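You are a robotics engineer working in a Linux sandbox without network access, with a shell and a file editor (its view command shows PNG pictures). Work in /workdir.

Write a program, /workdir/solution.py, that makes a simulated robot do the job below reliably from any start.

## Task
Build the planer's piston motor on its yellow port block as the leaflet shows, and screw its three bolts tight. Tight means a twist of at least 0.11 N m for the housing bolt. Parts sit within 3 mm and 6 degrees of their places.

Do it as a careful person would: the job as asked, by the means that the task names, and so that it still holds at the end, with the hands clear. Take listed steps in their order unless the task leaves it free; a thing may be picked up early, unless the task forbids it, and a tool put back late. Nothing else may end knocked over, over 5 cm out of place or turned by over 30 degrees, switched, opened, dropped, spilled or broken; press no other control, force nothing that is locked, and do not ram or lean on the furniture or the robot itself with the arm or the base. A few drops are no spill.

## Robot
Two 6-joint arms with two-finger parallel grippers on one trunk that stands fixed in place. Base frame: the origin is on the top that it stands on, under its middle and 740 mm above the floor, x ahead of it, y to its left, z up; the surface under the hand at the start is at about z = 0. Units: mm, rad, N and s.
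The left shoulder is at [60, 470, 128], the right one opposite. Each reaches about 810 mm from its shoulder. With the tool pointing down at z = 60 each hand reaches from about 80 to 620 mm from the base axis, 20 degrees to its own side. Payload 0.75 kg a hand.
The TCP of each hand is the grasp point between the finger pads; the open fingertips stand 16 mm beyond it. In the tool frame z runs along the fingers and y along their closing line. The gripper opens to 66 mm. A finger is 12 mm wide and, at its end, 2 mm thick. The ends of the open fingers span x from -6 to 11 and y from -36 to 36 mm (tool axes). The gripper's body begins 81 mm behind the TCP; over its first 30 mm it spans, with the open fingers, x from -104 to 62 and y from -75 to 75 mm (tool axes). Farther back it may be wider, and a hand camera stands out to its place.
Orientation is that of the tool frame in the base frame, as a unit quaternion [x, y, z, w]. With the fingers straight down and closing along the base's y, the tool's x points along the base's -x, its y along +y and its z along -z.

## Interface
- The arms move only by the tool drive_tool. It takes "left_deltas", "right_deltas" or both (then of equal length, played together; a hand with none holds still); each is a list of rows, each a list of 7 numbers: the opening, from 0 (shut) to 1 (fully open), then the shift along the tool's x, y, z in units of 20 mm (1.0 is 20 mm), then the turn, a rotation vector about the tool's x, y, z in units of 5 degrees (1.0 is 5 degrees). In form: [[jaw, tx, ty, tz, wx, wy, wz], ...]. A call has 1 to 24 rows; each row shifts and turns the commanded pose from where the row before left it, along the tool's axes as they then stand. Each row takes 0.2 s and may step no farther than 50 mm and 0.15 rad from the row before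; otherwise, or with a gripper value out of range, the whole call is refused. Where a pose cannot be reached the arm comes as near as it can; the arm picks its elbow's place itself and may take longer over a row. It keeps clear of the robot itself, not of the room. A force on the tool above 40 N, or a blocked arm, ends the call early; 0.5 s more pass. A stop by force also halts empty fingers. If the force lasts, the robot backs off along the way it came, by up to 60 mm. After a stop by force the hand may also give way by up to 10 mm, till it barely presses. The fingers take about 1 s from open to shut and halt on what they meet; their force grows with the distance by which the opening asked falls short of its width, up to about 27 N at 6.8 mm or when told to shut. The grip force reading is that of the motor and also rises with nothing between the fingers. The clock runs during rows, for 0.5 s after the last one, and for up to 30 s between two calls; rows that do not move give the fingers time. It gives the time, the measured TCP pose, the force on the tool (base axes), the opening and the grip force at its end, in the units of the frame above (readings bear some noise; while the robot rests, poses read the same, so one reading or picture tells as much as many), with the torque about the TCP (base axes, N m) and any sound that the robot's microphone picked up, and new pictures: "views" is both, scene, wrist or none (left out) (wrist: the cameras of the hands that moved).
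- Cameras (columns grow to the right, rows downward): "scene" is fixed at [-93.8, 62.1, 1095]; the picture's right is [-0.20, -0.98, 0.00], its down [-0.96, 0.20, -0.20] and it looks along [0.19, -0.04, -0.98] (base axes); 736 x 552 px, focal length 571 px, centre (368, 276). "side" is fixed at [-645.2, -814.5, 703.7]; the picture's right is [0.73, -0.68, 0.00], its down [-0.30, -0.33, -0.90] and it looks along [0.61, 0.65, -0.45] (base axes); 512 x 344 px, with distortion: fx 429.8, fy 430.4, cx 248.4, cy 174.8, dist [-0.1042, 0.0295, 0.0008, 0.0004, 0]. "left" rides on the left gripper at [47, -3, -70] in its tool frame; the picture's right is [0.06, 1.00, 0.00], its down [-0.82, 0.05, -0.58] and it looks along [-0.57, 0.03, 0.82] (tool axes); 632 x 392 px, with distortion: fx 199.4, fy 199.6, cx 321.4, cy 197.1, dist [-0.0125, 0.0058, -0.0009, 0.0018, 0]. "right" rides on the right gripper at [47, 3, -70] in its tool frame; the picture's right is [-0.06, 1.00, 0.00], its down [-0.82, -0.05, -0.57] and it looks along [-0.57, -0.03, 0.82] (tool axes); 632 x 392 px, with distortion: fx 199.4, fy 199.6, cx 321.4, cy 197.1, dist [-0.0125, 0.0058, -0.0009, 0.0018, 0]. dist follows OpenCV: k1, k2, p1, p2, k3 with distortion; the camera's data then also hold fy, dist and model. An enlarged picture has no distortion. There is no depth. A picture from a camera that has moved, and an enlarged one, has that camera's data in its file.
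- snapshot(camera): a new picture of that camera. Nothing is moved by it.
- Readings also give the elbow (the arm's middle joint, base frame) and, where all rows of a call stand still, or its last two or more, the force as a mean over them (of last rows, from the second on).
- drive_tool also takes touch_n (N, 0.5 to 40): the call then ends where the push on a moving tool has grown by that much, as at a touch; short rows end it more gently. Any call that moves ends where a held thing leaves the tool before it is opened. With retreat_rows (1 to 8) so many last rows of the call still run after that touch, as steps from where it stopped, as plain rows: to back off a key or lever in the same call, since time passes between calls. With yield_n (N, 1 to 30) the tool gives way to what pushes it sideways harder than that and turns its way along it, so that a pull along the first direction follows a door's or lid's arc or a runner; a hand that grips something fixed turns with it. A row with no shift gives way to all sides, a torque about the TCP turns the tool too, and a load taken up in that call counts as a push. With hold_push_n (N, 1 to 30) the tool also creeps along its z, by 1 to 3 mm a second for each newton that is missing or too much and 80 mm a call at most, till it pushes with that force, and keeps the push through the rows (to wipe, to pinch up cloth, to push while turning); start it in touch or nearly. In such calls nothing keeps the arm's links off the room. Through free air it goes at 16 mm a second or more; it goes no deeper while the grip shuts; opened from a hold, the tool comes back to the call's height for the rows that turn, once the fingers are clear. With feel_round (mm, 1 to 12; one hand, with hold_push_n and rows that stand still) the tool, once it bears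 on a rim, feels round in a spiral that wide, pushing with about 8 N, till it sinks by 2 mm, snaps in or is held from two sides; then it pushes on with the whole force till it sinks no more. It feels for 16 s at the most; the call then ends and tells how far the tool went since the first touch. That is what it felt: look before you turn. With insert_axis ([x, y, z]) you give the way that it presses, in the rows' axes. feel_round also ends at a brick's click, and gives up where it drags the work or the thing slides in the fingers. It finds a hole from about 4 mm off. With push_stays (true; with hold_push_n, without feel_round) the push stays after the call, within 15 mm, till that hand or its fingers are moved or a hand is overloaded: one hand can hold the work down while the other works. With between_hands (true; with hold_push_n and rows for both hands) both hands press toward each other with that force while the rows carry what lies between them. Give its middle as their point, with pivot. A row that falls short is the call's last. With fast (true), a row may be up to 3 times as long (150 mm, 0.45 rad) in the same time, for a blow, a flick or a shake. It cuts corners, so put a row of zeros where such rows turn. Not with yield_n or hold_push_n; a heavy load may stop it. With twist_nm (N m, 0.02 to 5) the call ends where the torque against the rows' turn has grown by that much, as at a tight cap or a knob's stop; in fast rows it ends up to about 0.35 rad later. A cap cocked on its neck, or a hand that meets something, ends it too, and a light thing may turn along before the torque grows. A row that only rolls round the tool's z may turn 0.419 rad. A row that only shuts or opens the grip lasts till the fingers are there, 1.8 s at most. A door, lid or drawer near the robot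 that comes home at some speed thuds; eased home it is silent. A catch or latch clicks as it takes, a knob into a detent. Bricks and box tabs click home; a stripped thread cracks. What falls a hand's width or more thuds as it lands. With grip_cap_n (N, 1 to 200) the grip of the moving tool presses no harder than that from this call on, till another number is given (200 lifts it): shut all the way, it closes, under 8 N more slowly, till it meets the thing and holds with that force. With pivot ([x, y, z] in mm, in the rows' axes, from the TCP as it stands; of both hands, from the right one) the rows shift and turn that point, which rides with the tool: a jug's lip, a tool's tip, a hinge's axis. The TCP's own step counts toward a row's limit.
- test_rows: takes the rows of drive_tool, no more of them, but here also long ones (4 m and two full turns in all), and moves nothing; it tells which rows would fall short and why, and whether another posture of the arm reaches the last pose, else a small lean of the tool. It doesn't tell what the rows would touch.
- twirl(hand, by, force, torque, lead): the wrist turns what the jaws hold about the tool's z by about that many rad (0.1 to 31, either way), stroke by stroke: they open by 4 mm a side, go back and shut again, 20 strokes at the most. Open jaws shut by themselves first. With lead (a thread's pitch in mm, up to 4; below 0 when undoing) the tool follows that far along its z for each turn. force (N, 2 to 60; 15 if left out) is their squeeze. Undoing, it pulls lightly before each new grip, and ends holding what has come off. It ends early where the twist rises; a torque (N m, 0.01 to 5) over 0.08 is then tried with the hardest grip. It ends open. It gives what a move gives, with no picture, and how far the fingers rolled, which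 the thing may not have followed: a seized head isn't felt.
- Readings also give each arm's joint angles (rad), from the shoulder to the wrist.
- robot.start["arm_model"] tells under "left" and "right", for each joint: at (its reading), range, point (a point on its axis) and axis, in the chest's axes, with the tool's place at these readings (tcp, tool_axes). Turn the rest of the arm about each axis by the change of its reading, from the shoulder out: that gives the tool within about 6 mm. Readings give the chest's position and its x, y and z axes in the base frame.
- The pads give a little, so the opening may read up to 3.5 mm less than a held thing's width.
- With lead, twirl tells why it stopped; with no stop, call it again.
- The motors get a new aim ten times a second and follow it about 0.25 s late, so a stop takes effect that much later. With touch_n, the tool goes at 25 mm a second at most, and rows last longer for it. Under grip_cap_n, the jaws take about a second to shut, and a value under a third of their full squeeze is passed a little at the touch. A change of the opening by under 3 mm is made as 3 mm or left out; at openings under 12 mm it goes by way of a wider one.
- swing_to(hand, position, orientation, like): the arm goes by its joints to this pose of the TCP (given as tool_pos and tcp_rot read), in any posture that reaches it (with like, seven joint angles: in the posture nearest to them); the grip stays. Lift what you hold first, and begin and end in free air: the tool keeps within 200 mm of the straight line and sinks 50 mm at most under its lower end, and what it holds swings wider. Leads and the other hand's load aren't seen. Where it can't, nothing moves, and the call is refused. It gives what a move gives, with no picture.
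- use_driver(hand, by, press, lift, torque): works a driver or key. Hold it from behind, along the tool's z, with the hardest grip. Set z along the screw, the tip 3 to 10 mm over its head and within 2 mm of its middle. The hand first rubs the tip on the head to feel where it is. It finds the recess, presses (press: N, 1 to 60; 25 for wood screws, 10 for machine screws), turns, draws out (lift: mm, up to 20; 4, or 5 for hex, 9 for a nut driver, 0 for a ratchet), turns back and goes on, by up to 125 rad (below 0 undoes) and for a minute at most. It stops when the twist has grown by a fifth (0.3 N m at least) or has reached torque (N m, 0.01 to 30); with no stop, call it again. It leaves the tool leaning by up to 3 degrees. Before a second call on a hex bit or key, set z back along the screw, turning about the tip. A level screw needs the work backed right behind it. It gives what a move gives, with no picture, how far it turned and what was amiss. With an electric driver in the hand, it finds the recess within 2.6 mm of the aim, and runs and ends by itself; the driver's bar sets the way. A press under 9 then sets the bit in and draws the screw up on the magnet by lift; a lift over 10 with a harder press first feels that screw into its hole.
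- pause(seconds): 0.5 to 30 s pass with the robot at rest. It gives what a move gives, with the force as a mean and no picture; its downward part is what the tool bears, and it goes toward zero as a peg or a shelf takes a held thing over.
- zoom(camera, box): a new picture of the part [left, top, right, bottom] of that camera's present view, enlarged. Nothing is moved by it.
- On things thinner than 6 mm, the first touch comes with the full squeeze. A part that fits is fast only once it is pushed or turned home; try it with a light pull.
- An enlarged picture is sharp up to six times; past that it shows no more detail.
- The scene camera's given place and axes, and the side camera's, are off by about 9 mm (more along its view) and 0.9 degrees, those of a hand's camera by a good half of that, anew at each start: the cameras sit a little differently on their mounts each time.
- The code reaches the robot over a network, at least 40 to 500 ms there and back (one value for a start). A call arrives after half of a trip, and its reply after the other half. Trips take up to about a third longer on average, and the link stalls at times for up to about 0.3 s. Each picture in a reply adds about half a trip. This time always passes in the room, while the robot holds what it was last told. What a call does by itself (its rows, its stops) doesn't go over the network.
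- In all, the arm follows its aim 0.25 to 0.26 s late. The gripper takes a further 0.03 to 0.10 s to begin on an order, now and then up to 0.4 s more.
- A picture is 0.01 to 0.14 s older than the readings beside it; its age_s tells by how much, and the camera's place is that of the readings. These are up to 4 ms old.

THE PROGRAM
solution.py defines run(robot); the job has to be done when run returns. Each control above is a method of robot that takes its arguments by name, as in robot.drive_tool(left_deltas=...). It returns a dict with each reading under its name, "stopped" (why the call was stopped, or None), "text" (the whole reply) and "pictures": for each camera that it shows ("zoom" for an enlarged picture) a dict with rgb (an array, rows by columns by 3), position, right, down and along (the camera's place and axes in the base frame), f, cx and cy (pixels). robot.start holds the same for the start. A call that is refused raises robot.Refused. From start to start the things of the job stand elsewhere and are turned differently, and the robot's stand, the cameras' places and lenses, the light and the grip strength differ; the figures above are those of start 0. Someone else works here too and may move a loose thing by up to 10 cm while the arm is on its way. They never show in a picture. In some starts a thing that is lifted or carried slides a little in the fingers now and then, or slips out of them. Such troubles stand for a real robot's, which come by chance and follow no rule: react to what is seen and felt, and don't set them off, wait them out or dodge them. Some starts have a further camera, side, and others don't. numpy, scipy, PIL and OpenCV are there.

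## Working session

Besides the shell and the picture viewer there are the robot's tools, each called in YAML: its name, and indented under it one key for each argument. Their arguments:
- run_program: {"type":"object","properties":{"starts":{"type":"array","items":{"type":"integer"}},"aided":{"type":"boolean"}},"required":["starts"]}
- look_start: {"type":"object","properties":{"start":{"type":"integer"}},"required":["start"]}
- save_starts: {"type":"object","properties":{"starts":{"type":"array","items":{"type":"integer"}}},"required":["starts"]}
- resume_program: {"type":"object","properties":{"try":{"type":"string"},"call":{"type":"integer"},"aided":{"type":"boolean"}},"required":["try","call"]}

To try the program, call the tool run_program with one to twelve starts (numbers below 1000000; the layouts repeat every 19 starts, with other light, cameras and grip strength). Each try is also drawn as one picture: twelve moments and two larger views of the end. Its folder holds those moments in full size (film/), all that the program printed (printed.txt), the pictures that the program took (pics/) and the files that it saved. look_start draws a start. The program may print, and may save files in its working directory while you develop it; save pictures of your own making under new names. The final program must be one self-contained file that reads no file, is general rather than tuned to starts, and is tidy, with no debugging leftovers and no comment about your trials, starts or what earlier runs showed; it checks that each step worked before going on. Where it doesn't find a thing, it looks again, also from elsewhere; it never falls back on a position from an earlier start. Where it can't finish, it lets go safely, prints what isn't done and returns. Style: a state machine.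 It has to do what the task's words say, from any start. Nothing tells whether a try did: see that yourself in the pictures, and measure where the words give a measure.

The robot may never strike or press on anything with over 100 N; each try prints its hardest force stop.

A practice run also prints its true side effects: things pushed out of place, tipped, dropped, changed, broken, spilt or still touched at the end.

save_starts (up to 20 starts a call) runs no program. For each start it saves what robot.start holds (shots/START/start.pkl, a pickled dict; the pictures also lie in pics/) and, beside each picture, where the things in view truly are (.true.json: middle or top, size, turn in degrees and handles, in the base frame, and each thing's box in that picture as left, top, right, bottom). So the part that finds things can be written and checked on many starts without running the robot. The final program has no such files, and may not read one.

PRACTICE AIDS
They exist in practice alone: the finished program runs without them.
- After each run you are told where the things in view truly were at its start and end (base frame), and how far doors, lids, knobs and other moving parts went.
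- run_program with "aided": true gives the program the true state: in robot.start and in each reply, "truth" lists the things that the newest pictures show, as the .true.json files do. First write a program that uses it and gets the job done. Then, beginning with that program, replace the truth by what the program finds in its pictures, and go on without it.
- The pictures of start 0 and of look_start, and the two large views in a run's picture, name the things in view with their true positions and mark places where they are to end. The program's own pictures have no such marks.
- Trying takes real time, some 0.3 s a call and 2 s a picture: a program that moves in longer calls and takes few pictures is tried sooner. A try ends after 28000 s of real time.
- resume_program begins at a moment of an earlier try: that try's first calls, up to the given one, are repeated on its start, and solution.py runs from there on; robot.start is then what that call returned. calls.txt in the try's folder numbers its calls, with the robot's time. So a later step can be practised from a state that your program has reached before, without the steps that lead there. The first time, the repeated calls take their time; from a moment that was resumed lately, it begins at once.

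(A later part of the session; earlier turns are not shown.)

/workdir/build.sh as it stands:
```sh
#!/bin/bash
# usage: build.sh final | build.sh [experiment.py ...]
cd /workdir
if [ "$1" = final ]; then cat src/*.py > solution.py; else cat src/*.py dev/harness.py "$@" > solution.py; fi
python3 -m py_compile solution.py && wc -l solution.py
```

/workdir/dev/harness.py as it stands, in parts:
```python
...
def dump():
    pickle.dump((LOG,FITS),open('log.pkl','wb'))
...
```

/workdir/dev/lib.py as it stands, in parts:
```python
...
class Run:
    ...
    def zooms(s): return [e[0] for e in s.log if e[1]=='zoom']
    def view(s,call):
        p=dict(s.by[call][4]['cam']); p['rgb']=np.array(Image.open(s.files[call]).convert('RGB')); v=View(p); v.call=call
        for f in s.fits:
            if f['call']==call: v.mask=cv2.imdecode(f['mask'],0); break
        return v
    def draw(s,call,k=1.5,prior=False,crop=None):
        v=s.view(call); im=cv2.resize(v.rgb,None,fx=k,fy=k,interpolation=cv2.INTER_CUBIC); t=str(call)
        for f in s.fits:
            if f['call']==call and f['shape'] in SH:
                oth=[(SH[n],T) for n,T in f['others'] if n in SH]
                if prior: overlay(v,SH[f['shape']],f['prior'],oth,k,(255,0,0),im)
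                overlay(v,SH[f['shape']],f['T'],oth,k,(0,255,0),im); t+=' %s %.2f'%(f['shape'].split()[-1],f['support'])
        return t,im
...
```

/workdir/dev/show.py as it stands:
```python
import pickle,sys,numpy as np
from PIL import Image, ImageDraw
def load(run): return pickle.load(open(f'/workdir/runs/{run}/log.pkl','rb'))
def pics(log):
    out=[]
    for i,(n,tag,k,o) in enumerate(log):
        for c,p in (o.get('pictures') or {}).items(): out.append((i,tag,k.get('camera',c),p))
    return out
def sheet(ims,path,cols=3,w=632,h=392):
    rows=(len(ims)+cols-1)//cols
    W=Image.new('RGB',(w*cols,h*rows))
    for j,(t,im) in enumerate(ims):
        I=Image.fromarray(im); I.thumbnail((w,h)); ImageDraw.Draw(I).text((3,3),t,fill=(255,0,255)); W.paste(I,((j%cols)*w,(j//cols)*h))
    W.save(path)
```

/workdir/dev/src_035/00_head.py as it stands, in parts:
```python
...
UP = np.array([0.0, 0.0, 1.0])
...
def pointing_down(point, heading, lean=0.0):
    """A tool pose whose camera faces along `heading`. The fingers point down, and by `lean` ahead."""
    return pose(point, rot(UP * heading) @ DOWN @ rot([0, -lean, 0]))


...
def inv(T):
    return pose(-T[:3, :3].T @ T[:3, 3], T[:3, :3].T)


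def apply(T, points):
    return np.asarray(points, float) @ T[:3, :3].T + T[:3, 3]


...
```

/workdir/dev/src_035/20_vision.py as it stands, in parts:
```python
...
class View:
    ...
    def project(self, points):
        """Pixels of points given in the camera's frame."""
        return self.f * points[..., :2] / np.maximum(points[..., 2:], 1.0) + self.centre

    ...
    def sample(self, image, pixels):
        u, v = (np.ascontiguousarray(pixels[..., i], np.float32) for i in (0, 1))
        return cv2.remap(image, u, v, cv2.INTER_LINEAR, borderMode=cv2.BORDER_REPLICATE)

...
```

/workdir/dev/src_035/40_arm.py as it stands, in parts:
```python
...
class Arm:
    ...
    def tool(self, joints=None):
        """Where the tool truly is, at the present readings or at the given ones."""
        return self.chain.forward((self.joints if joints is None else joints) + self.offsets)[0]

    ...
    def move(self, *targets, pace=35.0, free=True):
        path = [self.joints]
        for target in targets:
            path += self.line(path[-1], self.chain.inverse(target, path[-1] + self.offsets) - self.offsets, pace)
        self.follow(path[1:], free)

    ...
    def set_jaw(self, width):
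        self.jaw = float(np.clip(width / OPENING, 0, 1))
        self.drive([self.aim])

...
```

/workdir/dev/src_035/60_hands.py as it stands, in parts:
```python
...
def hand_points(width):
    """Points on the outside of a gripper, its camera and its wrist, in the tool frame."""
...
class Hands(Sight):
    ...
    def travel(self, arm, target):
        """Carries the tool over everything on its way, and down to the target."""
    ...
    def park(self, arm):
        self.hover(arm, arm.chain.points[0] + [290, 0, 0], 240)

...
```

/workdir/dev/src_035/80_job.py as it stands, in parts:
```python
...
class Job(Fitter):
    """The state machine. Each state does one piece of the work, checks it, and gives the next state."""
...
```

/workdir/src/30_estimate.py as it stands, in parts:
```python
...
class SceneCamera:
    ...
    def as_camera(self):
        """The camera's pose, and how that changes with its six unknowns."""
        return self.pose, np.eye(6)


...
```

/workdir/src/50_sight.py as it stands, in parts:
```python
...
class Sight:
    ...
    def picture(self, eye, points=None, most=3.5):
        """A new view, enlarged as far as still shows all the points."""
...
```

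```bash
cd /workdir && for s in 3 4 5; do echo "=== $s"; grep -E "TROUBLE|COMB|CONFIRM.*True|DROPPED|FAILED|SWUNG|HOLD.*cost [0-9]{3}" runs/037_start$s/notes.txt | cut -c1-130; done
```

```text
=== 3
[70] DROPPED valve plate row 9 of 20 [181.02  33.05 146.5 ]
[70] TROUBLE fit valve plate 19 Trouble('rehearsed drop')
[92] COMB [ 82. -65. 282. 135.] 0 [[145.0, 77.0, 13.0], [145.0, 77.0, 14.0]]
[100] CONFIRM valve plate True [144.61  77.05  12.69] 5 -> [144.55  76.83  12.22] 7
[173] DROPPED ball guide row 1 of 29 [306.73 162.71 120.37]
[173] TROUBLE fit ball guide 17 Trouble('rehearsed drop')
[184] CONFIRM ball guide True [308.43 162.72   6.83] 0 -> [309.19 160.29   5.28] 1
[231] DROPPED piston retainer row 8 of 23 [144.58 119.91 146.26]
[231] TROUBLE fit piston retainer 16 Trouble('rehearsed drop')
[253] COMB [ 45.  22. 245. 222.] 0 [[198.0, 164.0, 8.0], [198.0, 164.0, 8.0], [197.0, 164.0, 9.0]]
[261] CONFIRM piston retainer True [197.8  163.74   7.52] 5 -> [199.57 163.06   2.35] 1
[368] DROPPED piston row lift [  68.48 -175.28   98.93]
[368] TROUBLE fit piston 13 Trouble('rehearsed drop')
[390] COMB [ -31. -277.  169.  -77.] 0 [[70.0, -173.0, 29.0], [70.0, -178.0, 43.0], [85.0, -156.0, 23.0]]
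[406] CONFIRM piston True [  69.68 -177.86   42.64] 1 -> [  69.39 -177.71   42.49] 0
[517] DROPPED piston row lift [ 107.24 -176.88  100.88]
[517] TROUBLE fit piston 10 Trouble('rehearsed drop')
[539] COMB [   8. -279.  208.  -79.] 0 [[133.0, -187.0, 24.0], [135.0, -187.0, 25.0], [157.0, -177.0, 25.0]]
[547] CONFIRM piston True [ 133.14 -186.87   23.68] 91 -> [ 132.79 -186.63   24.96] 90
[672] SWUNG piston tilt 70 slant 70 [ 134.05 -188.48   78.97] w 12.5 pivot [-0.77  0.19 47.69]
[677] SWUNG piston tilt 8 slant -2 [ 106.66 -181.37  162.02] w 12.5 pivot [-0.   -0.07 48.21]
[710] DROPPED drive shaft row 2 of 19 [ 250.   -164.78  241.56]
[710] TROUBLE fit drive shaft 6 Trouble('rehearsed drop')
[725] CONFIRM drive shaft True [ 249.45 -165.82   57.35] 0 -> [ 247.04 -164.97   58.68] 7
[812] DROPPED thrust plate row 9 of 29 [137.68 180.95 147.26]
[812] TROUBLE fit thrust plate 5 Trouble('rehearsed drop')
[834] COMB [ 37.  82. 237. 282.] 0 [[147.0, 216.0, 4.0], [146.0, 218.0, 14.0], [146.0, 218.0, 15.0]]
[847] CONFIRM thrust plate True [146.89 216.49   4.14] 4 -> [147.01 215.76   3.64] 0
[936] DROPPED housing bolt row lift [ 242.22 -209.73  153.6 ]
[936] TROUBLE fit housing bolt 3 Trouble('rehearsed drop')
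[946] CONFIRM housing bolt True [ 244.88 -208.22   53.78] 1 -> [ 244.49 -208.42   83.49] 0
[997] DROPPED housing bolt row 8 of 28 [ 221.87 -132.96  245.54]
[997] TROUBLE fit housing bolt 2 Trouble('rehearsed drop')
[1019] COMB [ 122. -232.  322.  -32.] 0 [[171.0, -117.0, 6.0], [170.0, -116.0, 4.0]]
[1050] COMB [ 122. -232.  322.  -32.] -1.3 [[171.0, -121.0, 16.0], [170.0, -111.0, 6.0], [172.0, -120.0, 7.0]]
[1058] CONFIRM housing bolt True [ 171.21 -121.45   16.08] 82 -> [ 171.64 -119.72   12.44] 82
[1075] DROPPED housing bolt row 8 of 22 [ 216.19 -175.83  243.14]
[1075] TROUBLE fit housing bolt 2 Trouble('rehearsed drop')
[1097] COMB [ 118. -273.  318.  -73.] 0 []
[1101] COMB [ 118. -273.  318.  -73.] -1.3 [[339.0, -190.0, 8.0]]
[1113] COMB [ 137. -240.  293.  -80.] 0 []
[1117] COMB [ 137. -400.  293. -240.] 0 []
[1121] COMB [ 293. -240.  450.  -80.] 0 []
[1125] COMB [ -20. -240.  137.  -80.] 0 []
[1129] COMB [137. -80. 293.  80.] 0 []
[1129] TROUBLE find housing bolt 2 Lost('dev: search cut')
[1129] FAILED housing bolt 2
[1130] HOLD housing bolt cost 135 crowd 2 head 101 lean 33 [165.68 -88.33  31.51] tests 1
[1131] TROUBLE fetch housing bolt 1 TimeoutError('dev cap')
=== 4
[80] TROUBLE fit valve plate 19 Trouble('the valve plate does not reach its seat')
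[397] DROPPED piston row lift [ 167.67 -271.9   103.91]
[397] TROUBLE fit piston 9 Trouble('rehearsed drop')
[420] CONFIRM piston True [ 157.55 -265.23   28.01] 0 -> [ 165.61 -272.66   42.18] 1
[539] DROPPED drive shaft row lift [ 256.78 -164.75  153.04]
[539] TROUBLE fit drive shaft 6 Trouble('rehearsed drop')
[549] CONFIRM drive shaft True [ 256.03 -165.57   57.47] 0 -> [ 256.91 -170.57   57.71] 0
[597] TROUBLE fetch thrust plate 5 Trouble('the thrust plate cannot be taken as it lies')
[608] CONFIRM thrust plate True [ 82.62 321.51  15.47] 0 -> [ 83.3  320.12  16.9 ] 1
[610] TROUBLE fetch thrust plate 5 Trouble('the thrust plate cannot be taken as it lies')
[625] CONFIRM thrust plate True [ 83.3  320.12  16.9 ] 1 -> [ 83.87 320.11  17.29] 1
[627] TROUBLE fetch thrust plate 5 Trouble('the thrust plate cannot be taken as it lies')
[637] CONFIRM thrust plate True [ 83.87 320.11  17.29] 1 -> [ 84.07 318.04  17.44] 1
[740] DROPPED housing bolt row lift [ 266.09 -222.59  153.47]
[740] TROUBLE fit housing bolt 3 Trouble('rehearsed drop')
[755] CONFIRM housing bolt True [ 270.3  -220.04   53.43] 1 -> [ 267.15 -220.44   82.33] 0
[802] DROPPED housing bolt row lift [ 251.62 -255.95  155.12]
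[802] TROUBLE fit housing bolt 2 Trouble('rehearsed drop')
[812] CONFIRM housing bolt True [ 255.22 -254.1    53.41] 1 -> [ 254.71 -253.89   81.9 ] 0
[860] DROPPED housing bolt row 2 of 22 [ 253.59 -308.38  244.56]
[860] TROUBLE fit housing bolt 1 Trouble('rehearsed drop')
[870] CONFIRM housing bolt True [ 255.59 -307.     53.35] 1 -> [ 256.58 -308.38   51.99] 0
=== 5
[69] DROPPED valve plate row 3 of 19 [ 91.99 129.82 148.02]
[69] TROUBLE fit valve plate 19 Trouble('rehearsed drop')
[79] CONFIRM valve plate True [ 91.93 131.01  15.4 ] 0 -> [ 78.4  147.31  14.54] 0
[151] DROPPED ball guide row 12 of 36 [247.05 111.12 146.37]
[151] TROUBLE fit ball guide 17 Trouble('rehearsed drop')
[173] COMB [146.  11. 346. 211.] 0 [[209.0, 209.0, 7.0]]
[181] CONFIRM ball guide True [208.91 209.32   6.77] 8 -> [208.62 209.04   5.9 ] 0
[225] DROPPED piston retainer row 5 of 22 [108.37 178.62 146.93]
[225] TROUBLE fit piston retainer 16 Trouble('rehearsed drop')
[247] COMB [  9.  81. 209. 281.] 0 [[121.0, 210.0, 9.0], [120.0, 210.0, 11.0], [121.0, 210.0, 10.0]]
[255] CONFIRM piston retainer True [120.69 210.16   9.1 ] 13 -> [120.95 208.93   9.23] 13
[305] DROPPED piston row lift [ 141.44 -176.16  102.29]
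[305] TROUBLE fit piston 15 Trouble('rehearsed drop')
[327] COMB [  41. -277.  241.  -77.] 0 [[152.0, -183.0, 25.0], [141.0, -177.0, 31.0], [139.0, -181.0, 45.0]]
[351] CONFIRM piston True [ 139.45 -180.76   44.6 ] 7 -> [ 141.   -177.98   41.8 ] 0
[651] DROPPED drive shaft row lift [ 244.11 -151.33  150.6 ]
[651] TROUBLE fit drive shaft 6 Trouble('rehearsed drop')
[720] DROPPED thrust plate row 13 of 29 [166.86 100.89 164.99]
[720] TROUBLE fit thrust plate 5 Trouble('rehearsed drop')
[742] COMB [ 67.   2. 267. 202.] 0 [[147.0, 144.0, 3.0], [146.0, 146.0, 26.0]]
[750] CONFIRM thrust plate True [146.65 143.72   2.82] 6 -> [146.46 143.91   3.21] 1
[786] TROUBLE fetch motor housing 4 Trouble('the motor housing is not where it should be')
[800] COMB [195. 206. 395. 406.] 0 [[369.0, 351.0, 51.0], [369.0, 351.0, 51.0], [369.0, 351.0, 51.0]]
[808] CONFIRM motor housing True [368.81 351.3   50.66] 1 -> [368.31 352.13  50.17] 0
```

```bash
cd /workdir/dev && python3 - <<'E'
from lib import *
ims=[]
for run,c in (('037_start0',904),('037_start0',1001),('037_start1',689),('037_start1',782),('037_start2',594),('037_start2',735)):
    r=Run(run); c=max(z for z in r.zooms() if z<=c); t,im=r.draw(c,1); ims.append((run[4:]+' '+t[:30],im))
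sheet(ims,'/workdir/pics/c1.png',2,632,392)
E
```

```text
(no output)
```

View /workdir/pics/c1.png

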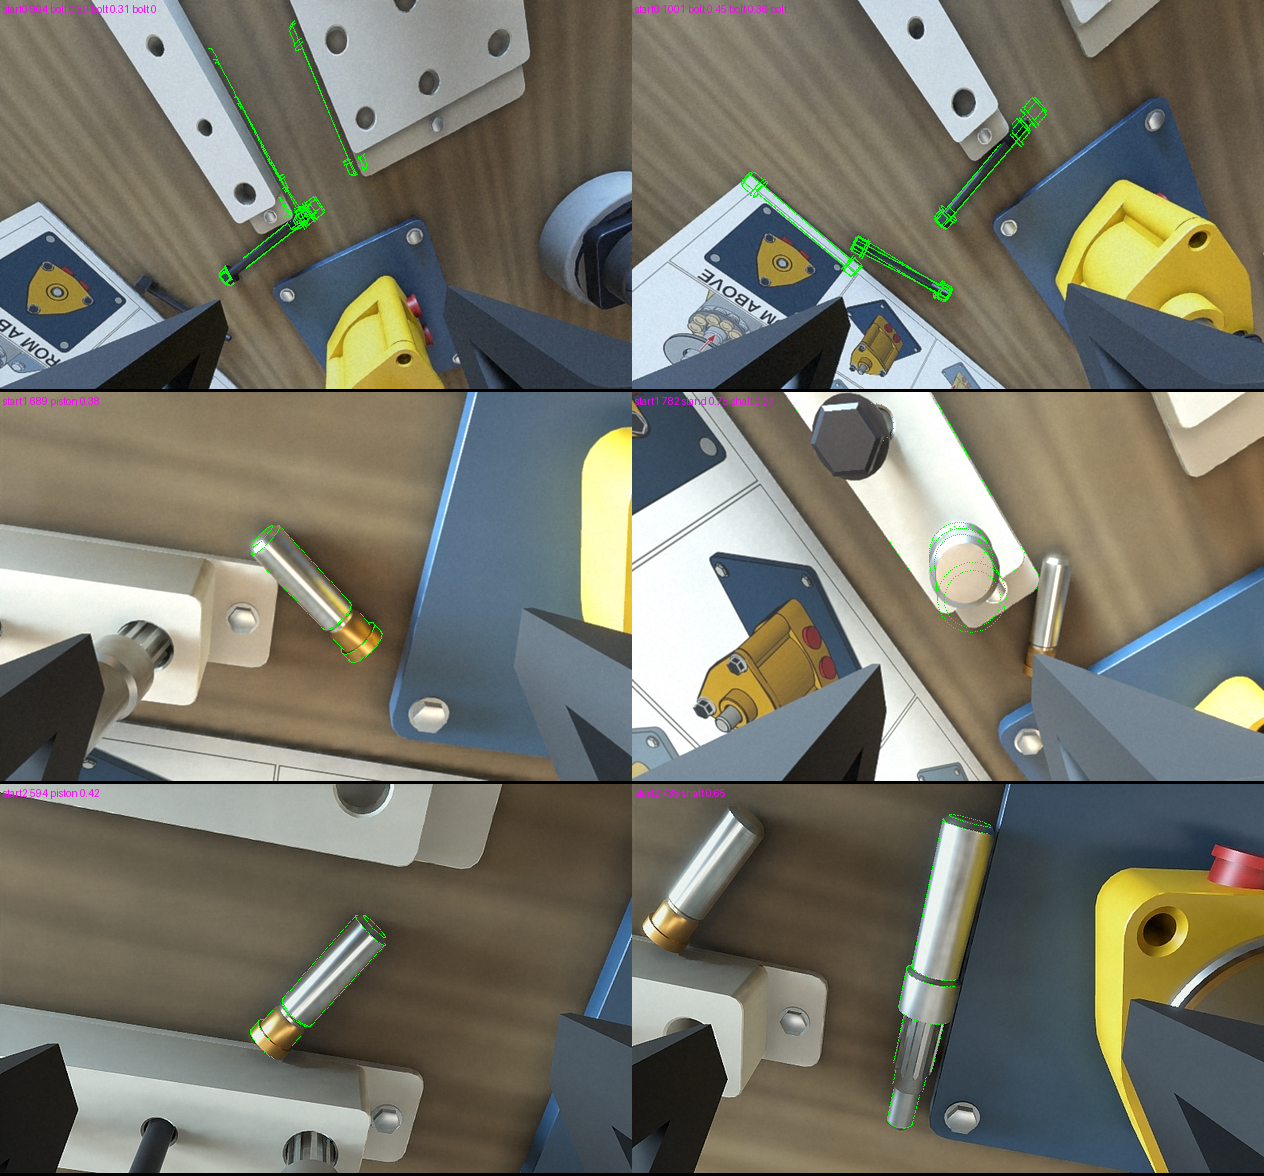

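```bash
cd /workdir && cat dev/n.sh; dev/n.sh 037_start4 66 100 | cut -c1-170; dev/n.sh 037_start4 588 645 'HOLD|TROUBLE|STATE|thrust' | cut -c1-170; grep -E " at " runs/037_start4/notes.txt | tail -26 | grep -v piston\ \\[; python3 - <<'E'
import pickle
L,F=pickle.load(open('/workdir/runs/037_start4/log.pkl','rb'))
print([e[:2] for e in L if 590<e[0]<640])
E
```

```text
#!/bin/bash
# n.sh RUN from to [egrep-pattern]
awk -v a=$2 -v b=$3 '{n=$1; gsub(/[][]/,"",n); if(n+0>=a && n+0<=b) print}' /workdir/runs/$1/notes.txt | grep -E "${4:-.}" | sed -E 's/ +/ /g; s/ cpu [0-9.]+//; s/\.0([],])/\1/g' | cut -c1-${W:-150}
[66] truth valve plate [[75, 142, 56], -70, 0]
[66] mv l n 5 dq [ 0 -80 -56 0 135 0] mm [ 0.3 -3. 1.3] tcp [ 82.2 136.9 70.6] contact
[66] GRASPED valve plate 58.4 [ 1.99 0.04 16.58] [ -0.38 0.06 -110.45]
[66] STATE fit valve plate 19 t=148
[67] truth valve plate [[212, 0, 81], -90, 0]
[67] mv l n 16 dq [-252 489 -831 7 346 -605] mm [ 1.8 0.9 -0.8] tcp [216.7 -4.9 94.8] 
[68] fit valve plate f 535 sup 0.71 mer 0.71 d [ 0.02 -0. 0.04] [-0.08 -0.03 0.02] chi 0.1
[68] fit valve plate f 535 sup 0.71 mer 0.71 d [ 0.02 -0. 0.04] [-0.09 -0.03 0.02] chi 0.1
[68] fit port block f 535 sup 0.64 mer 0.64 d [0.18 1.58 0.09] [0.23 0.01 0.21] chi 0.7
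[69] truth valve plate [[211, 0, 65], -90, 0]
[69] mv l n 2 dq [ 3 11 33 -1 -43 8] mm [ 1.1 -0.3 -0.4] tcp [215.7 -6.1 79.1] 
[69] h insert z59 [ 1.1 -0.36 3.56] F [0.8, -1.4, -1]
[70] truth valve plate [[210, -1, 66], -90, 0]
[70] mv l n 1 dq [ 0 0 4 4 -2 0] mm [ 0.1 -0.5 1.7] tcp [214.8 -6.2 79.7] 
[71] truth valve plate [[210, -1, 65], -90, 0]
[71] mv l n 1 dq [ 0 0 6 0 -5 4] mm [-0.3 -0.9 1. ] tcp [214.4 -6.6 79. ] 
[72] truth valve plate [[209, 1, 65], -90, 1]
[72] mv l n 1 dq [ 0 0 0 -2 4 0] mm [-0.4 0.7 0.6] tcp [214.2 -5.1 79.6] 
[73] truth valve plate [[209, -2, 65], -90, 0]
[73] mv l n 1 dq [ 0 0 5 0 -11 0] mm [-0.3 -1.5 1.5] tcp [214.1 -7.3 79.6] 
[74] truth valve plate [[209, 1, 62], -90, 1]
[74] mv l n 1 dq [ 0 0 5 -4 0 0] mm [-0.7 1.1 -2.3] tcp [213.8 -4.6 75.8] 
[75] truth valve plate [[211, -1, 65], -90, 1]
[75] mv l n 1 dq [ 0 0 -8 -1 4 0] mm [ 1.2 -0.8 1.2] tcp [215.6 -6.6 79.3] 
[76] truth valve plate [[210, 0, 64], -90, 0]
[76] mv l n 1 dq [0 0 4 4 0 0] mm [-0.3 -0.5 0. ] tcp [214.2 -6.2 78.1] 
[77] fit valve plate f 532 sup 0.69 mer 0.69 d [-0.01 -0.01 -0.03] [-0.02 -0.03 -0.01] chi 0.1
[77] fit valve plate f 532 sup 0.69 mer 0.69 d [-0.02 -0.01 -0.04] [-0.02 -0.03 -0.01] chi 0.1
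[77] fit port block f 532 sup 0.64 mer 0.64 d [ 0.11 -0.01 0.18] [ 0.05 -0.03 0.04] chi 0.6
[78] truth valve plate [[210, -1, 58], -90, 10]
[78] mv l n 3 dq [ -3 10 14 4 -20 -4] mm [-0.4 -1.1 2.8] tcp [214.2 -6.8 71.9] contact
[78] h enter z59 [-0.44 -1.11 -3.7 ] F [-3.2, 7.2, -2]
[78] h sink z48 [-0.45 -1.1 7.3 ] F [-3.2, 7.2, -2]
[79] truth valve plate [[209, -2, 58], -89, 14]
[79] mv l n 2 dq [ -2 4 11 1 -13 -4] mm [-0.9 -2.1 4.2] tcp [213.8 -7.9 71.1] contact
[79] h sink z48 [-0.96 -2.26 6.46] F [0.9, -3.9, 7.1]
[80] fit valve plate f 532 sup 0.19 mer 0.19 d [ 0.06 0.34 -0.26] [0.12 0.03 0.64] chi 0.6
[80] fit valve plate f 532 sup 0.21 mer 0.20 d [-0.83 -0.39 -3.1 ] [ 0.69 -0.33 0.62] chi 1.5
[80] fit port block f 532 sup 0.63 mer 0.63 d [-0.22 0.06 -0.11] [0.04 0.06 0.04] chi 1.0
[80] h insert z48 [-0.74 -1.94 6.3 ] F [0.9, -3.9, 7.1]
[80] TROUBLE fit valve plate 19 Trouble('the valve plate does not reach its seat')
[80] STATE recover valve plate 19 t=175
[81] truth valve plate [[211, -3, 83], -89, 13]
[81] mv l n 4 dq [ 0 -21 -48 0 69 1] mm [ 1.3 -0.6 0.1] tcp [215.3 -8.5 96. ] contact
[81] STATE fit valve plate 19 t=178
[82] truth valve plate [[210, -1, 81], -90, 14]
[82] mv l n 5 dq [ 1 2 -2 -2 15 -10] mm [-0. -1. -1.1] tcp [214.7 -7.1 94.8] 
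[83] fit valve plate f 528 sup 0.19 mer 0.17 d [-0.12 0.23 -0.66] [ 1.99 -0.86 -0.18] chi 2.0
[83] fit valve plate f 528 sup 0.30 mer 0.28 d [0.07 0.1 3.46] [ 8.12 -3.34 1.09] chi 2.1
[83] SLID valve plate [ 0.1 0.02 -3.46] [-0.2 8.77 -1.12]
[83] fit port block f 528 sup 0.66 mer 0.66 d [-0.4 0.18 0.17] [-0.01 0.1 -0.1 ] chi 0.3
[84] truth valve plate [[208, 0, 63], -92, 5]
[84] mv l n 3 dq [ -46 -67 184 118 -221 -110] mm [-2.1 -0.6 -0.5] tcp [213.3 -4.8 76.1] 
[84] h insert z59 [-2.11 -0.62 3.48] F [0.2, 0.8, -1.8]
[85] truth valve plate [[210, -1, 64], -91, 5]
[85] mv l n 1 dq [ 0 0 0 -11 -1 6] mm [ 0.4 -1.4 0.9] tcp [215.6 -5.7 76.8] 
[86] truth valve plate [[210, 1, 62], -91, 6]
[86] mv l n 1 dq [0 3 0 0 6 0] mm [0.2 0.5 0.4] tcp [215.3 -3.8 75.5] 
[87] fit valve plate f 556 sup 0.28 mer 0.28 d [ 0.09 -0.11 -0.07] [-0.34 -0.23 0.35] chi 0.9
[87] fit valve plate f 556 sup 0.71 mer 0.69 d [ 0.05 0.13 -2.37] [ 4.99 -1.43 -1.6 ] chi 2.2
[87] SLID valve plate [0.51 0.01 2.32] [0.8 5.17 1.47]
[87] fit port block f 556 sup 0.56 mer 0.56 d [ 0.12 -0.89 -0.09] [-0.07 -0.05 0. ] chi 0.9
[88] truth valve plate [[211, 1, 66], -90, 0]
[88] mv l n 1 dq [ -26 -49 86 74 -109 -37] mm [0.5 0.3 1. ] tcp [217. -2.1 79.1] 
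[89] truth valve plate [[210, 1, 66], -90, 0]
[89] mv l n 1 dq [ 0 4 0 9 0 -10] mm [-0.4 0.3 1.8] tcp [215. -2.3 79. ] 
[90] truth valve plate [[209, 2, 64], -90, 0]
[90] mv l n 1 dq [ 0 0 6 0 -12 0] mm [-0.9 1.3 -0.5] tcp [214.5 -1.5 77.1] 
[91] truth valve plate [[210, 1, 64], -90, 0]
[91] mv l n 1 dq [ 0 0 0 -2 -8 5] mm [-0.1 0.1 0.1] tcp [215.4 -2.6 77.4] 
[92] truth valve plate [[210, 0, 57], -90, 0]
[92] mv l n 3 dq [ -1 15 7 5 -17 -5] mm [-0.1 -0.1 1.4] tcp [215.5 -3. 69.9] contact
[92] h enter z59 [-0.1 -0.19 -5. ] F [-1, -1.8, -3]
[92] h sink z48 [-0.11 -0.18 6. ] F [-1, -1.8, -3]
[93] mv l n 1 dq [ 1 5 -3 -4 4 5] mm [-0.1 -1. 1.7] tcp [215.5 -3.9 69.9] contact
[93] h sink z48 [-0.1 -0.97 5.98] F [0.3, 0, -1.2]
[94] truth valve plate [[210, 0, 57], -91, 0]
[95] truth valve plate [[210, 0, 51], -91, 0]
[96] mv l n 5 dq [ 0 -38 -61 -10 98 21] mm [-0.2 0. -0.1] tcp [215.6 -3.6 105. ] contact
[96] STATE check valve plate 19 t=206
[97] fit port block f 497 sup 0.68 mer 0.66 d [ 0.48 -1.65 0.13] [-0.29 -0.04 0.07] chi 2.0
[97] fit valve plate f 497 sup 0.77 mer 0.77 d [-0.04 -0.47 -0.32] [-0.1 0.15 -0.31] chi 0.4
[97] PLACED valve plate [ 0.02 -0.43 -0.28] [-0.08 0.13 -0.69]
[97] STATE fetch cylinder barrel 18 t=206
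[98] HOLD cylinder barrel cost 0 crowd 0 head 285 lean 0 [172.06 172.69 42.18] tests 1
[100] mv l n 10 dq [ 23 -493 534 -183 126 720] mm [-1. -1.1 -0.8] tcp [171. 171.6 142.4] 
[591] STATE check drive shaft 6 t=1071
[592] STATE fetch thrust plate 5 t=1071
[597] TROUBLE fetch thrust plate 5 Trouble('the thrust plate cannot be taken as it lies')
[597] STATE recover thrust plate 5 t=1080
[599] STATE find thrust plate 5 t=1084
[604] fit thrust plate f 627 sup 0.76 mer 0.76 d [ 1.47 -1.03 1.26] [-1.06 -0.96 3.65] chi 0.4
[604] fit thrust plate f 627 sup 0.70 mer 0.70 d [ 0.02 -0.04 -0.07] [-0.16 -0.09 -2.55] chi 0.3
[608] fit thrust plate f 689 sup 0.63 mer 0.62 d [-1.6 -0.32 0.73] [ 0.34 0.93 -1.5 ] chi 1.3
[608] fit thrust plate f 689 sup 0.63 mer 0.63 d [-0.06 -0.01 -0.16] [ 0.11 0.22 -1.89] chi 0.4
[608] CONFIRM thrust plate True [ 82.62 321.51 15.47] 0 -> [ 83.3 320.12 16.9 ] 1
[608] STATE fetch thrust plate 5 t=1102
[610] TROUBLE fetch thrust plate 5 Trouble('the thrust plate cannot be taken as it lies')
[610] STATE recover thrust plate 5 t=1102
[612] STATE find thrust plate 5 t=1108
[616] fit thrust plate f 633 sup 0.76 mer 0.76 d [ 1.41 -0.22 0.07] [-0.31 -0.45 -2.71] chi 0.3
[616] fit thrust plate f 633 sup 0.76 mer 0.76 d [-0.13 0.11 0.75] [-0.02 -0.03 -3.18] chi 0.4
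[620] fit thrust plate f 689 sup 0.63 mer 0.62 d [-1.3 -0.85 0.05] [ 0.19 0.8 -1.51] chi 1.3
[620] fit thrust plate f 689 sup 0.36 mer 0.35 d [-0.21 -0.09 0.72] [ 0.37 -0.3 -4.11] chi 0.9
[625] fit thrust plate f 690 sup 0.74 mer 0.74 d [0.32 1.74 0.03] [0.68 0.13 2.75] chi 0.7
[625] fit thrust plate f 690 sup 0.74 mer 0.74 d [ 0.03 0.01 -0.07] [0.09 0.04 2.16] chi 0.2
[625] CONFIRM thrust plate True [ 83.3 320.12 16.9 ] 1 -> [ 83.87 320.11 17.29] 1
[625] STATE fetch thrust plate 5 t=1137
[627] TROUBLE fetch thrust plate 5 Trouble('the thrust plate cannot be taken as it lies')
[627] STATE recover thrust plate 5 t=1137
[629] STATE find thrust plate 5 t=1144
[633] fit thrust plate f 622 sup 0.75 mer 0.75 d [-0.16 -1.74 0.71] [-0.9 0.03 -2.4 ] chi 0.3
[633] fit thrust plate f 622 sup 0.76 mer 0.76 d [-0.03 0.01 0.14] [ 0.05 -0.01 -1.71] chi 0.1
[637] fit thrust plate f 689 sup 0.64 mer 0.63 d [-1.6 -0.35 -0.83] [ 0.49 0.68 -2.1 ] chi 1.4
[637] fit thrust plate f 689 sup 0.64 mer 0.64 d [-0.04 -0.01 -0.12] [0.11 0.18 0.91] chi 0.4
[637] CONFIRM thrust plate True [ 83.87 320.11 17.29] 1 -> [ 84.07 318.04 17.44] 1
[637] STATE fetch thrust plate 5 t=1159
[638] HOLD thrust plate cost 0 crowd 0 head -91 lean 0 [ 84.06 316.45 31.59] tests 1
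[641] fit thrust plate f 525 sup 0.72 mer 0.72 d [ 0.65 -0.39 -0.12] [-0.05 -0.07 -0.22] chi 0.7
[643] fit thrust plate f 532 sup 0.62 mer 0.62 d [-0.24 -0.69 -0.55] [ 0.37 0.14 -0.43] chi 0.9
[11]    at piston retainer [ 87.15 231.39  13.01] -0.6
[11]    at thrust plate [ 88.66 321.4   12.97] 0.0
[11]    at ball guide [249.56 131.72  -0.11] -0.0
[53]    at port block [217.76  -4.8    0.  ] -0.5
[53]    at piston tray [ 111.06 -219.31   -0.02] -0.5
[53]    at bolt stand [ 255.34 -240.99    0.42] -0.5
[53]    at motor housing [257.61 311.49   0.03] 111.9
[53]    at cylinder barrel [174.39 173.96   0.03] 5.3
[53]    at valve plate [ 84.21 142.48  12.97] 20.6
[53]    at piston retainer [ 84.59 233.25  13.01] -0.4
[53]    at thrust plate [ 85.79 323.27  12.97] 0.0
[53]    at ball guide [247.35 134.15  -0.11] -0.0
[53]    at drive shaft [ 258.2  -173.11    4.23] -0.6
[53]    at housing bolt [ 257.74 -218.93    3.8 ] 1.1
[53]    at housing bolt [ 257.3  -264.9     3.66] -0.5
[53]    at housing bolt [ 256.98 -311.07    3.95] 8.4
[53]    at plate rail [ 84.86 233.     0.  ] -90.5
[(591, 'drive_tool'), (592, 'zoom'), (593, 'swing_to'), (594, 'drive_tool'), (595, 'drive_tool'), (598, 'drive_tool'), (599, 'drive_tool'), (600, 'swing_to'), (601, 'drive_tool'), (602, 'drive_tool'), (603, 'zoom'), (604, 'zoom'), (605, 'swing_to'), (606, 'drive_tool'), (607, 'zoom'), (608, 'zoom'), (611, 'drive_tool'), (612, 'drive_tool'), (613, 'swing_to'), (614, 'drive_tool'), (615, 'zoom'), (616, 'zoom'), (617, 'swing_to'), (618, 'drive_tool'), (619, 'zoom'), (620, 'zoom'), (621, 'swing_to'), (622, 'drive_tool'), (623, 'drive_tool'), (624, 'zoom'), (625, 'zoom'), (628, 'drive_tool'), (629, 'drive_tool'), (630, 'swing_to'), (631, 'drive_tool'), (632, 'zoom'), (633, 'zoom'), (634, 'swing_to'), (635, 'drive_tool'),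 (636, 'zoom'), (637, 'zoom'), (639, 'swing_to')]
```

```bash
cd /workdir && dev/n.sh 037_start1 777 793 'fit|truth drive|CONF' | cut -c1-170; dev/n.sh 037_start0 904 917 'fit housing|truth hous|CONF'; dev/n.sh 037_start0 973 989 'fit housing|truth hous|CONF|HOLD|mv'; cd dev; python3 - <<'E'
from lib import *
ims=[]
for run,c in (('037_start1',788),('037_start1',792),('037_start0',908),('037_start0',913),('037_start0',917),('037_start0',979)):
    r=Run(run); c=max(z for z in r.zooms() if z<=c); t,im=r.draw(c,1); ims.append((run[4:]+' '+t[:30],im))
sheet(ims,'/workdir/pics/c1.png',2,632,392)
E
```

```text
[777] truth drive shaft [[249, -169, 58], -88, 7]
[780] truth drive shaft [[248, -170, 57], -87, 9]
[782] fit bolt stand f 576 sup 0.75 mer 0.73 d [0.64 0.84 2.31] [ 0.14 -0.99 0.26] chi 2.0
[782] fit drive shaft f 576 sup 0.27 mer 0.22 d [-0.86 1.23 -3.26] [ 2.19 -2.99 0.02] chi 3.7
[787] fit port block f 196 sup 0.67 mer 0.66 d [-0.68 0.13 -0.52] [-0.08 0.5 -0.31] chi 0.8
[787] fit piston tray f 196 sup 0.71 mer 0.70 d [ 1.07 -0.85 0.14] [ 0.12 -0.02 0.22] chi 1.3
[787] fit bolt stand f 196 sup 0.87 mer 0.87 d [ 0.23 -0.03 0.31] [-0.1 -0.07 0.04] chi 0.6
[788] fit drive shaft f 655 sup 0.14 mer 0.06 d [-13.43 -2.82 -0.06] [10.36 3. -9.64] chi 4.3
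[791] fit port block f 196 sup 0.66 mer 0.66 d [ 1.25 0.38 -0.47] [ 0.05 0.07 -0.16] chi 1.0
[791] fit piston tray f 196 sup 0.77 mer 0.77 d [-0.33 -0.07 -0.85] [0.05 0.03 0. ] chi 1.1
[791] fit bolt stand f 196 sup 0.70 mer 0.70 d [ 0.02 0.03 -0.47] [0.06 0.15 0.05] chi 1.0
[792] fit drive shaft f 644 sup 0.08 mer 0.08 d [-2.39 0.69 -1.18] [-0.27 3.21 -7.08] chi 1.0
[792] CONFIRM drive shaft False [ 248.49 -169.4 57.66] 0 -> [ 248.49 -169.4 57.66] 0
[904] fit housing bolt f 348 sup 0.59 mer 0.59 d [ 0.96 -2.58 -0.94] [-2.08 -0.15 20.45] chi 0.9
[904] fit housing bolt f 348 sup 0.31 mer 0.30 d [ 8.21 -0.87 0.87] [ 1. -8.59 -11.13] chi 1.7
[904] fit housing bolt f 348 sup 0.19 mer 0.18 d [1.32 0.49 0.32] [ 0.69 -0.88 36.08] chi 1.3
[904] fit housing bolt f 348 sup 0.33 mer 0.33 d [-2. 1.81 1.14] [ 4.11 3.06 -12.22] chi 1.0
[904] fit housing bolt f 348 sup 0.49 mer 0.46 d [-6.43 -4.53 4.72] [-2.9 10.8 22.89] chi 2.6
[904] fit housing bolt f 348 sup 0.30 mer 0.29 d [-9.99 3.52 0.87] [ 2.72 9.67 -20.93] chi 2.1
[904] fit housing bolt f 348 sup 0.17 mer 0.16 d [-0.2 0.88 0. ] [ 0.74 0.32 37.72] chi 1.3
[904] fit housing bolt f 348 sup 0.17 mer 0.17 d [-0.23 1.79 0.18] [4. 0.44 9.98] chi 0.8
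[904] fit housing bolt f 348 sup 0.13 mer 0.13 d [-0.1 -0.15 -2.46] [-0.09 0.51 -8.39] chi 0.8
[904] fit housing bolt f 348 sup 0.14 mer 0.14 d [ 0.22 -0.19 -0.84] [-0.17 -0.45 -3.61] chi 0.3
[908] fit housing bolt f 690 sup 0.50 mer 0.50 d [ 5.45 0.15 -0.36] [-0.17 -4.53 -0.2 ] chi 1.0
[912] fit housing bolt f 690 sup 0.53 mer 0.52 d [ 4.26 -2.69 0.83] [-1.05 -2. 1.67] chi 1.4
[917] fit housing bolt f 690 sup 0.51 mer 0.44 d [-4.53 2.88 -1.87] [ 1.39 5.82 -1.32] chi 4.1
[917] CONFIRM housing bolt False [ 273.57 -118.97 5.68] 86 -> [ 274.55 -119.58 3.35] 84
[975] mv l n 21 dq [-1392 -355 418 0 -66 178] mm [ 0.3 -2.6 -0.4] tcp [350.4 467.4 239.6] 
[976] HOLD housing bolt cost 47 crowd 41 head 77 lean 11 [ 301.53 -138.89 21.23] tests 1
[978] mv r n 17 dq [ 905 318 -2 90 -496 -472] mm [-3.5 -2.8 -2. ] tcp [ 298. -141.6 140.7] 
[979] fit housing bolt f 617 sup 0.01 mer 0.01 d [-0.36 0.53 0.23] [-0.83 -0.1 0.01] chi 1.1
[981] mv r n 1 dq [ 0 -7 -19 -1 26 3] mm [-0.2 -0.1 2.7] tcp [ 298.3 -140.8 152.1] contact
[983] mv r n 4 dq [ 54 152 -178 -95 189 152] mm [0.5 3.2 1. ] tcp [ 302.3 -124.8 146. ] 
[985] fit housing bolt f 683 sup 0.01 mer 0.01 d [-0.05 2.43 -0.26] [ 0.44 0.07 -6.53] chi 0.6
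[987] mv r n 14 dq [ 68 36 -29 8 -3 1266] mm [ 0.1 1.1 -0.2] tcp [ 280.7 -100.3 144.9] 
[989] fit housing bolt f 690 sup 0.01 mer 0.01 d [-0.28 2.45 -1.04] [ 0.74 0.1 -0.72] chi 0.6
[989] CONFIRM housing bolt False [310.5 -99.17 5.87] 88 -> [310.5 -99.17 6.24] 87
```

View /workdir/pics/c1.png

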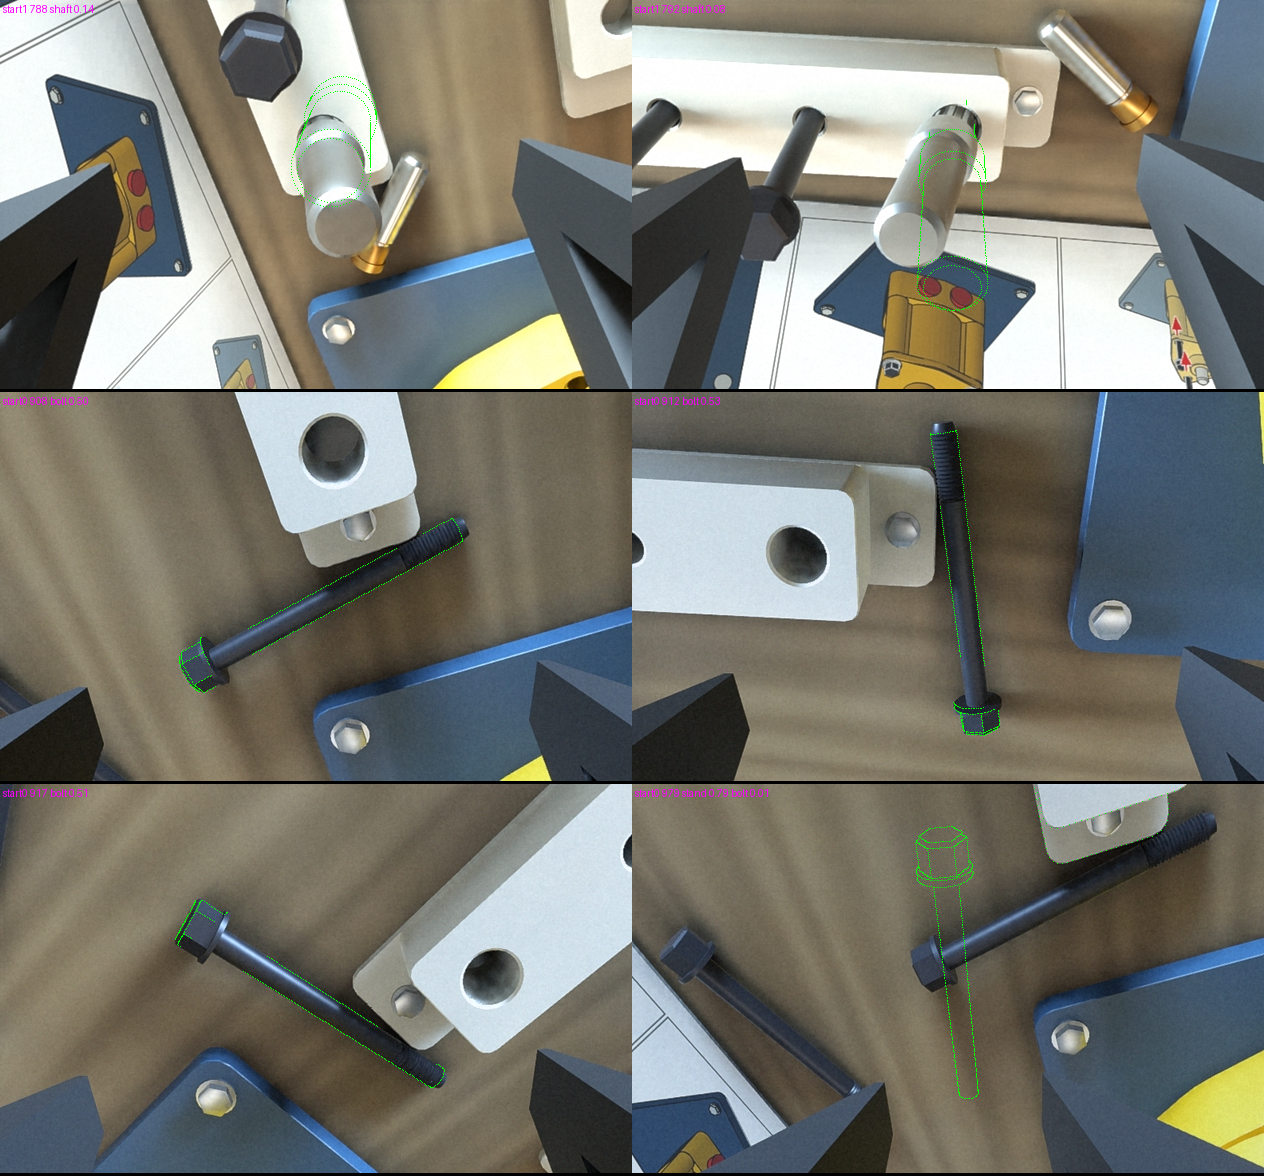

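```bash
cd /workdir && cat > dev/h3.py <<'E'
def dev_main(rob):
    job=Job(rob); L,R=job.arms
    for a in job.arms: job.park(a)
    L.jaw=1.0
    job.travel(L,pointing_down((230,300,300),np.radians(-45)))
    L.move(pointing_down((215,230,300),np.radians(-80),np.radians(60)))
    L.move(pointing_down((215,200,250),np.radians(-85),np.radians(110)))
    out=[]
    for jaw,h in ((0.35,90),(0.35,0),(0.35,45),(0.35,135),(0.35,180),(1.0,90)):
        R.jaw=jaw
        job.travel(R,pointing_down((215,-190,190),np.radians(h)))
        R.set_jaw(jaw*66)
        v=job.picture(L,apply(R.tool(),hand_points(30)[:-10]))
        out.append((CALL[0],L.as_camera()[0],R.tool(),R.width))
    pickle.dump(out,open('out.pkl','wb'))
E
./build.sh dev/h3.py
```

```text
2063 solution.py
```

run_program:
  starts: [0]
  aided: true

```text
start 0: the program ran to its end; ended at 65 s after 32 calls; force stops 0; side effects: none; picture: runs/038_start0/film.png
truly, at the start (base frame, mm): valve plate middle [75.0, 145.0, 16.0], turned -70.0 degrees; cylinder barrel middle [175.0, 179.0, 24.0], turned -86.0 degrees; ball guide middle [295.0, 129.0, 7.0], turned -108.0 degrees; piston retainer middle [75.0, 235.0, 15.0], turned -90.0 degrees; motor piston middle [59.0, -169.0, 29.0], turned -90.0 degrees; motor piston middle [59.0, -215.0, 29.0], turned -90.0 degrees; motor piston middle [59.0, -261.0, 29.0], turned -90.0 degrees; motor piston middle [105.0, -169.0, 29.0], turned -90.0 degrees; motor piston middle [105.0, -215.0, 29.0], turned -90.0 degrees; motor piston middle [105.0, -261.0, 29.0], turned -90.0 degrees; motor piston middle [151.0, -169.0, 29.0], turned -90.0 degrees; motor piston middle [151.0, -215.0, 29.0], turned -90.0 degrees; motor piston middle [151.0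, -261.0, 29.0], turned -90.0 degrees; drive shaft middle [250.0, -166.0, 58.0], turned -90.0 degrees; thrust plate middle [75.0, 325.0, 16.0], turned -90.0 degrees; motor housing middle [210.0, 320.0, 49.0], turned -80.0 degrees
truly, at the end (base frame, mm): valve plate middle [75.0, 145.0, 16.0], turned -70.0 degrees; cylinder barrel middle [175.0, 179.0, 24.0], turned -86.0 degrees; ball guide middle [295.0, 129.0, 7.0], turned -108.0 degrees; piston retainer middle [75.0, 235.0, 15.0], turned -90.0 degrees; motor piston middle [59.0, -169.0, 29.0], turned -90.0 degrees; motor piston middle [59.0, -215.0, 29.0], turned -90.0 degrees; motor piston middle [59.0, -261.0, 29.0], turned -90.0 degrees; motor piston middle [105.0, -169.0, 29.0], turned -90.0 degrees; motor piston middle [105.0, -215.0, 29.0], turned -90.0 degrees; motor piston middle [105.0, -261.0, 29.0], turned -90.0 degrees; motor piston middle [151.0, -169.0, 29.0], turned -90.0 degrees; motor piston middle [151.0, -215.0, 29.0], turned -90.0 degrees; motor piston middle [151.0, -261.0, 29.0], turned -90.0 degrees; drive shaft middle [250.0, -166.0, 58.0], turned -90.0 degrees; thrust plate middle [75.0, 325.0, 16.0], turned -90.0 degrees; motor housing middle [210.0, 320.0, 49.0], turned -80.0 degrees
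calls 32 wall 40 cpu 1
```

```bash
cd /workdir/dev && cat > h4.py <<'E'
from lib import *
r=Run('038_start0'); out=pickle.load(open(r.dir+'/out.pkl','rb')); ims=[]
for c,cam,tool,w in out:
    v=r.view(c); eye=apply(inv(tool),cam[:3,3]); d=eye[:2]/np.hypot(*eye[:2]); side=np.array([-d[1],d[0],0]); k=2
    xs=np.arange(-150,150,1/k); zs=np.arange(-170,40,1/k); P=xs[None,:,None]*side+zs[:,None,None]*UP
    im=v.sample(v.rgb,v.project(apply(inv(cam)@tool,P))); im=(255*(im/255.)**0.55).astype('u1')
    for z in range(-160,40,20): im[(z+170)*k,::4]=(255,0,0); cv2.putText(im,str(z),(0,(z+170)*k),0,.4,(255,0,0))
    for x in range(-140,150,20): im[::4,(x+150)*k]=(0,255,0); cv2.putText(im,str(x),((x+150)*k-10,415),0,.35,(255,255,0))
    ims.append(('side %s eye %s'%(np.round(side[:2],1),np.round(eye)),im))
sheet(ims,'/workdir/pics/c1.png',2,600,420)
E
python3 h4.py
```

```text
(no output)
```

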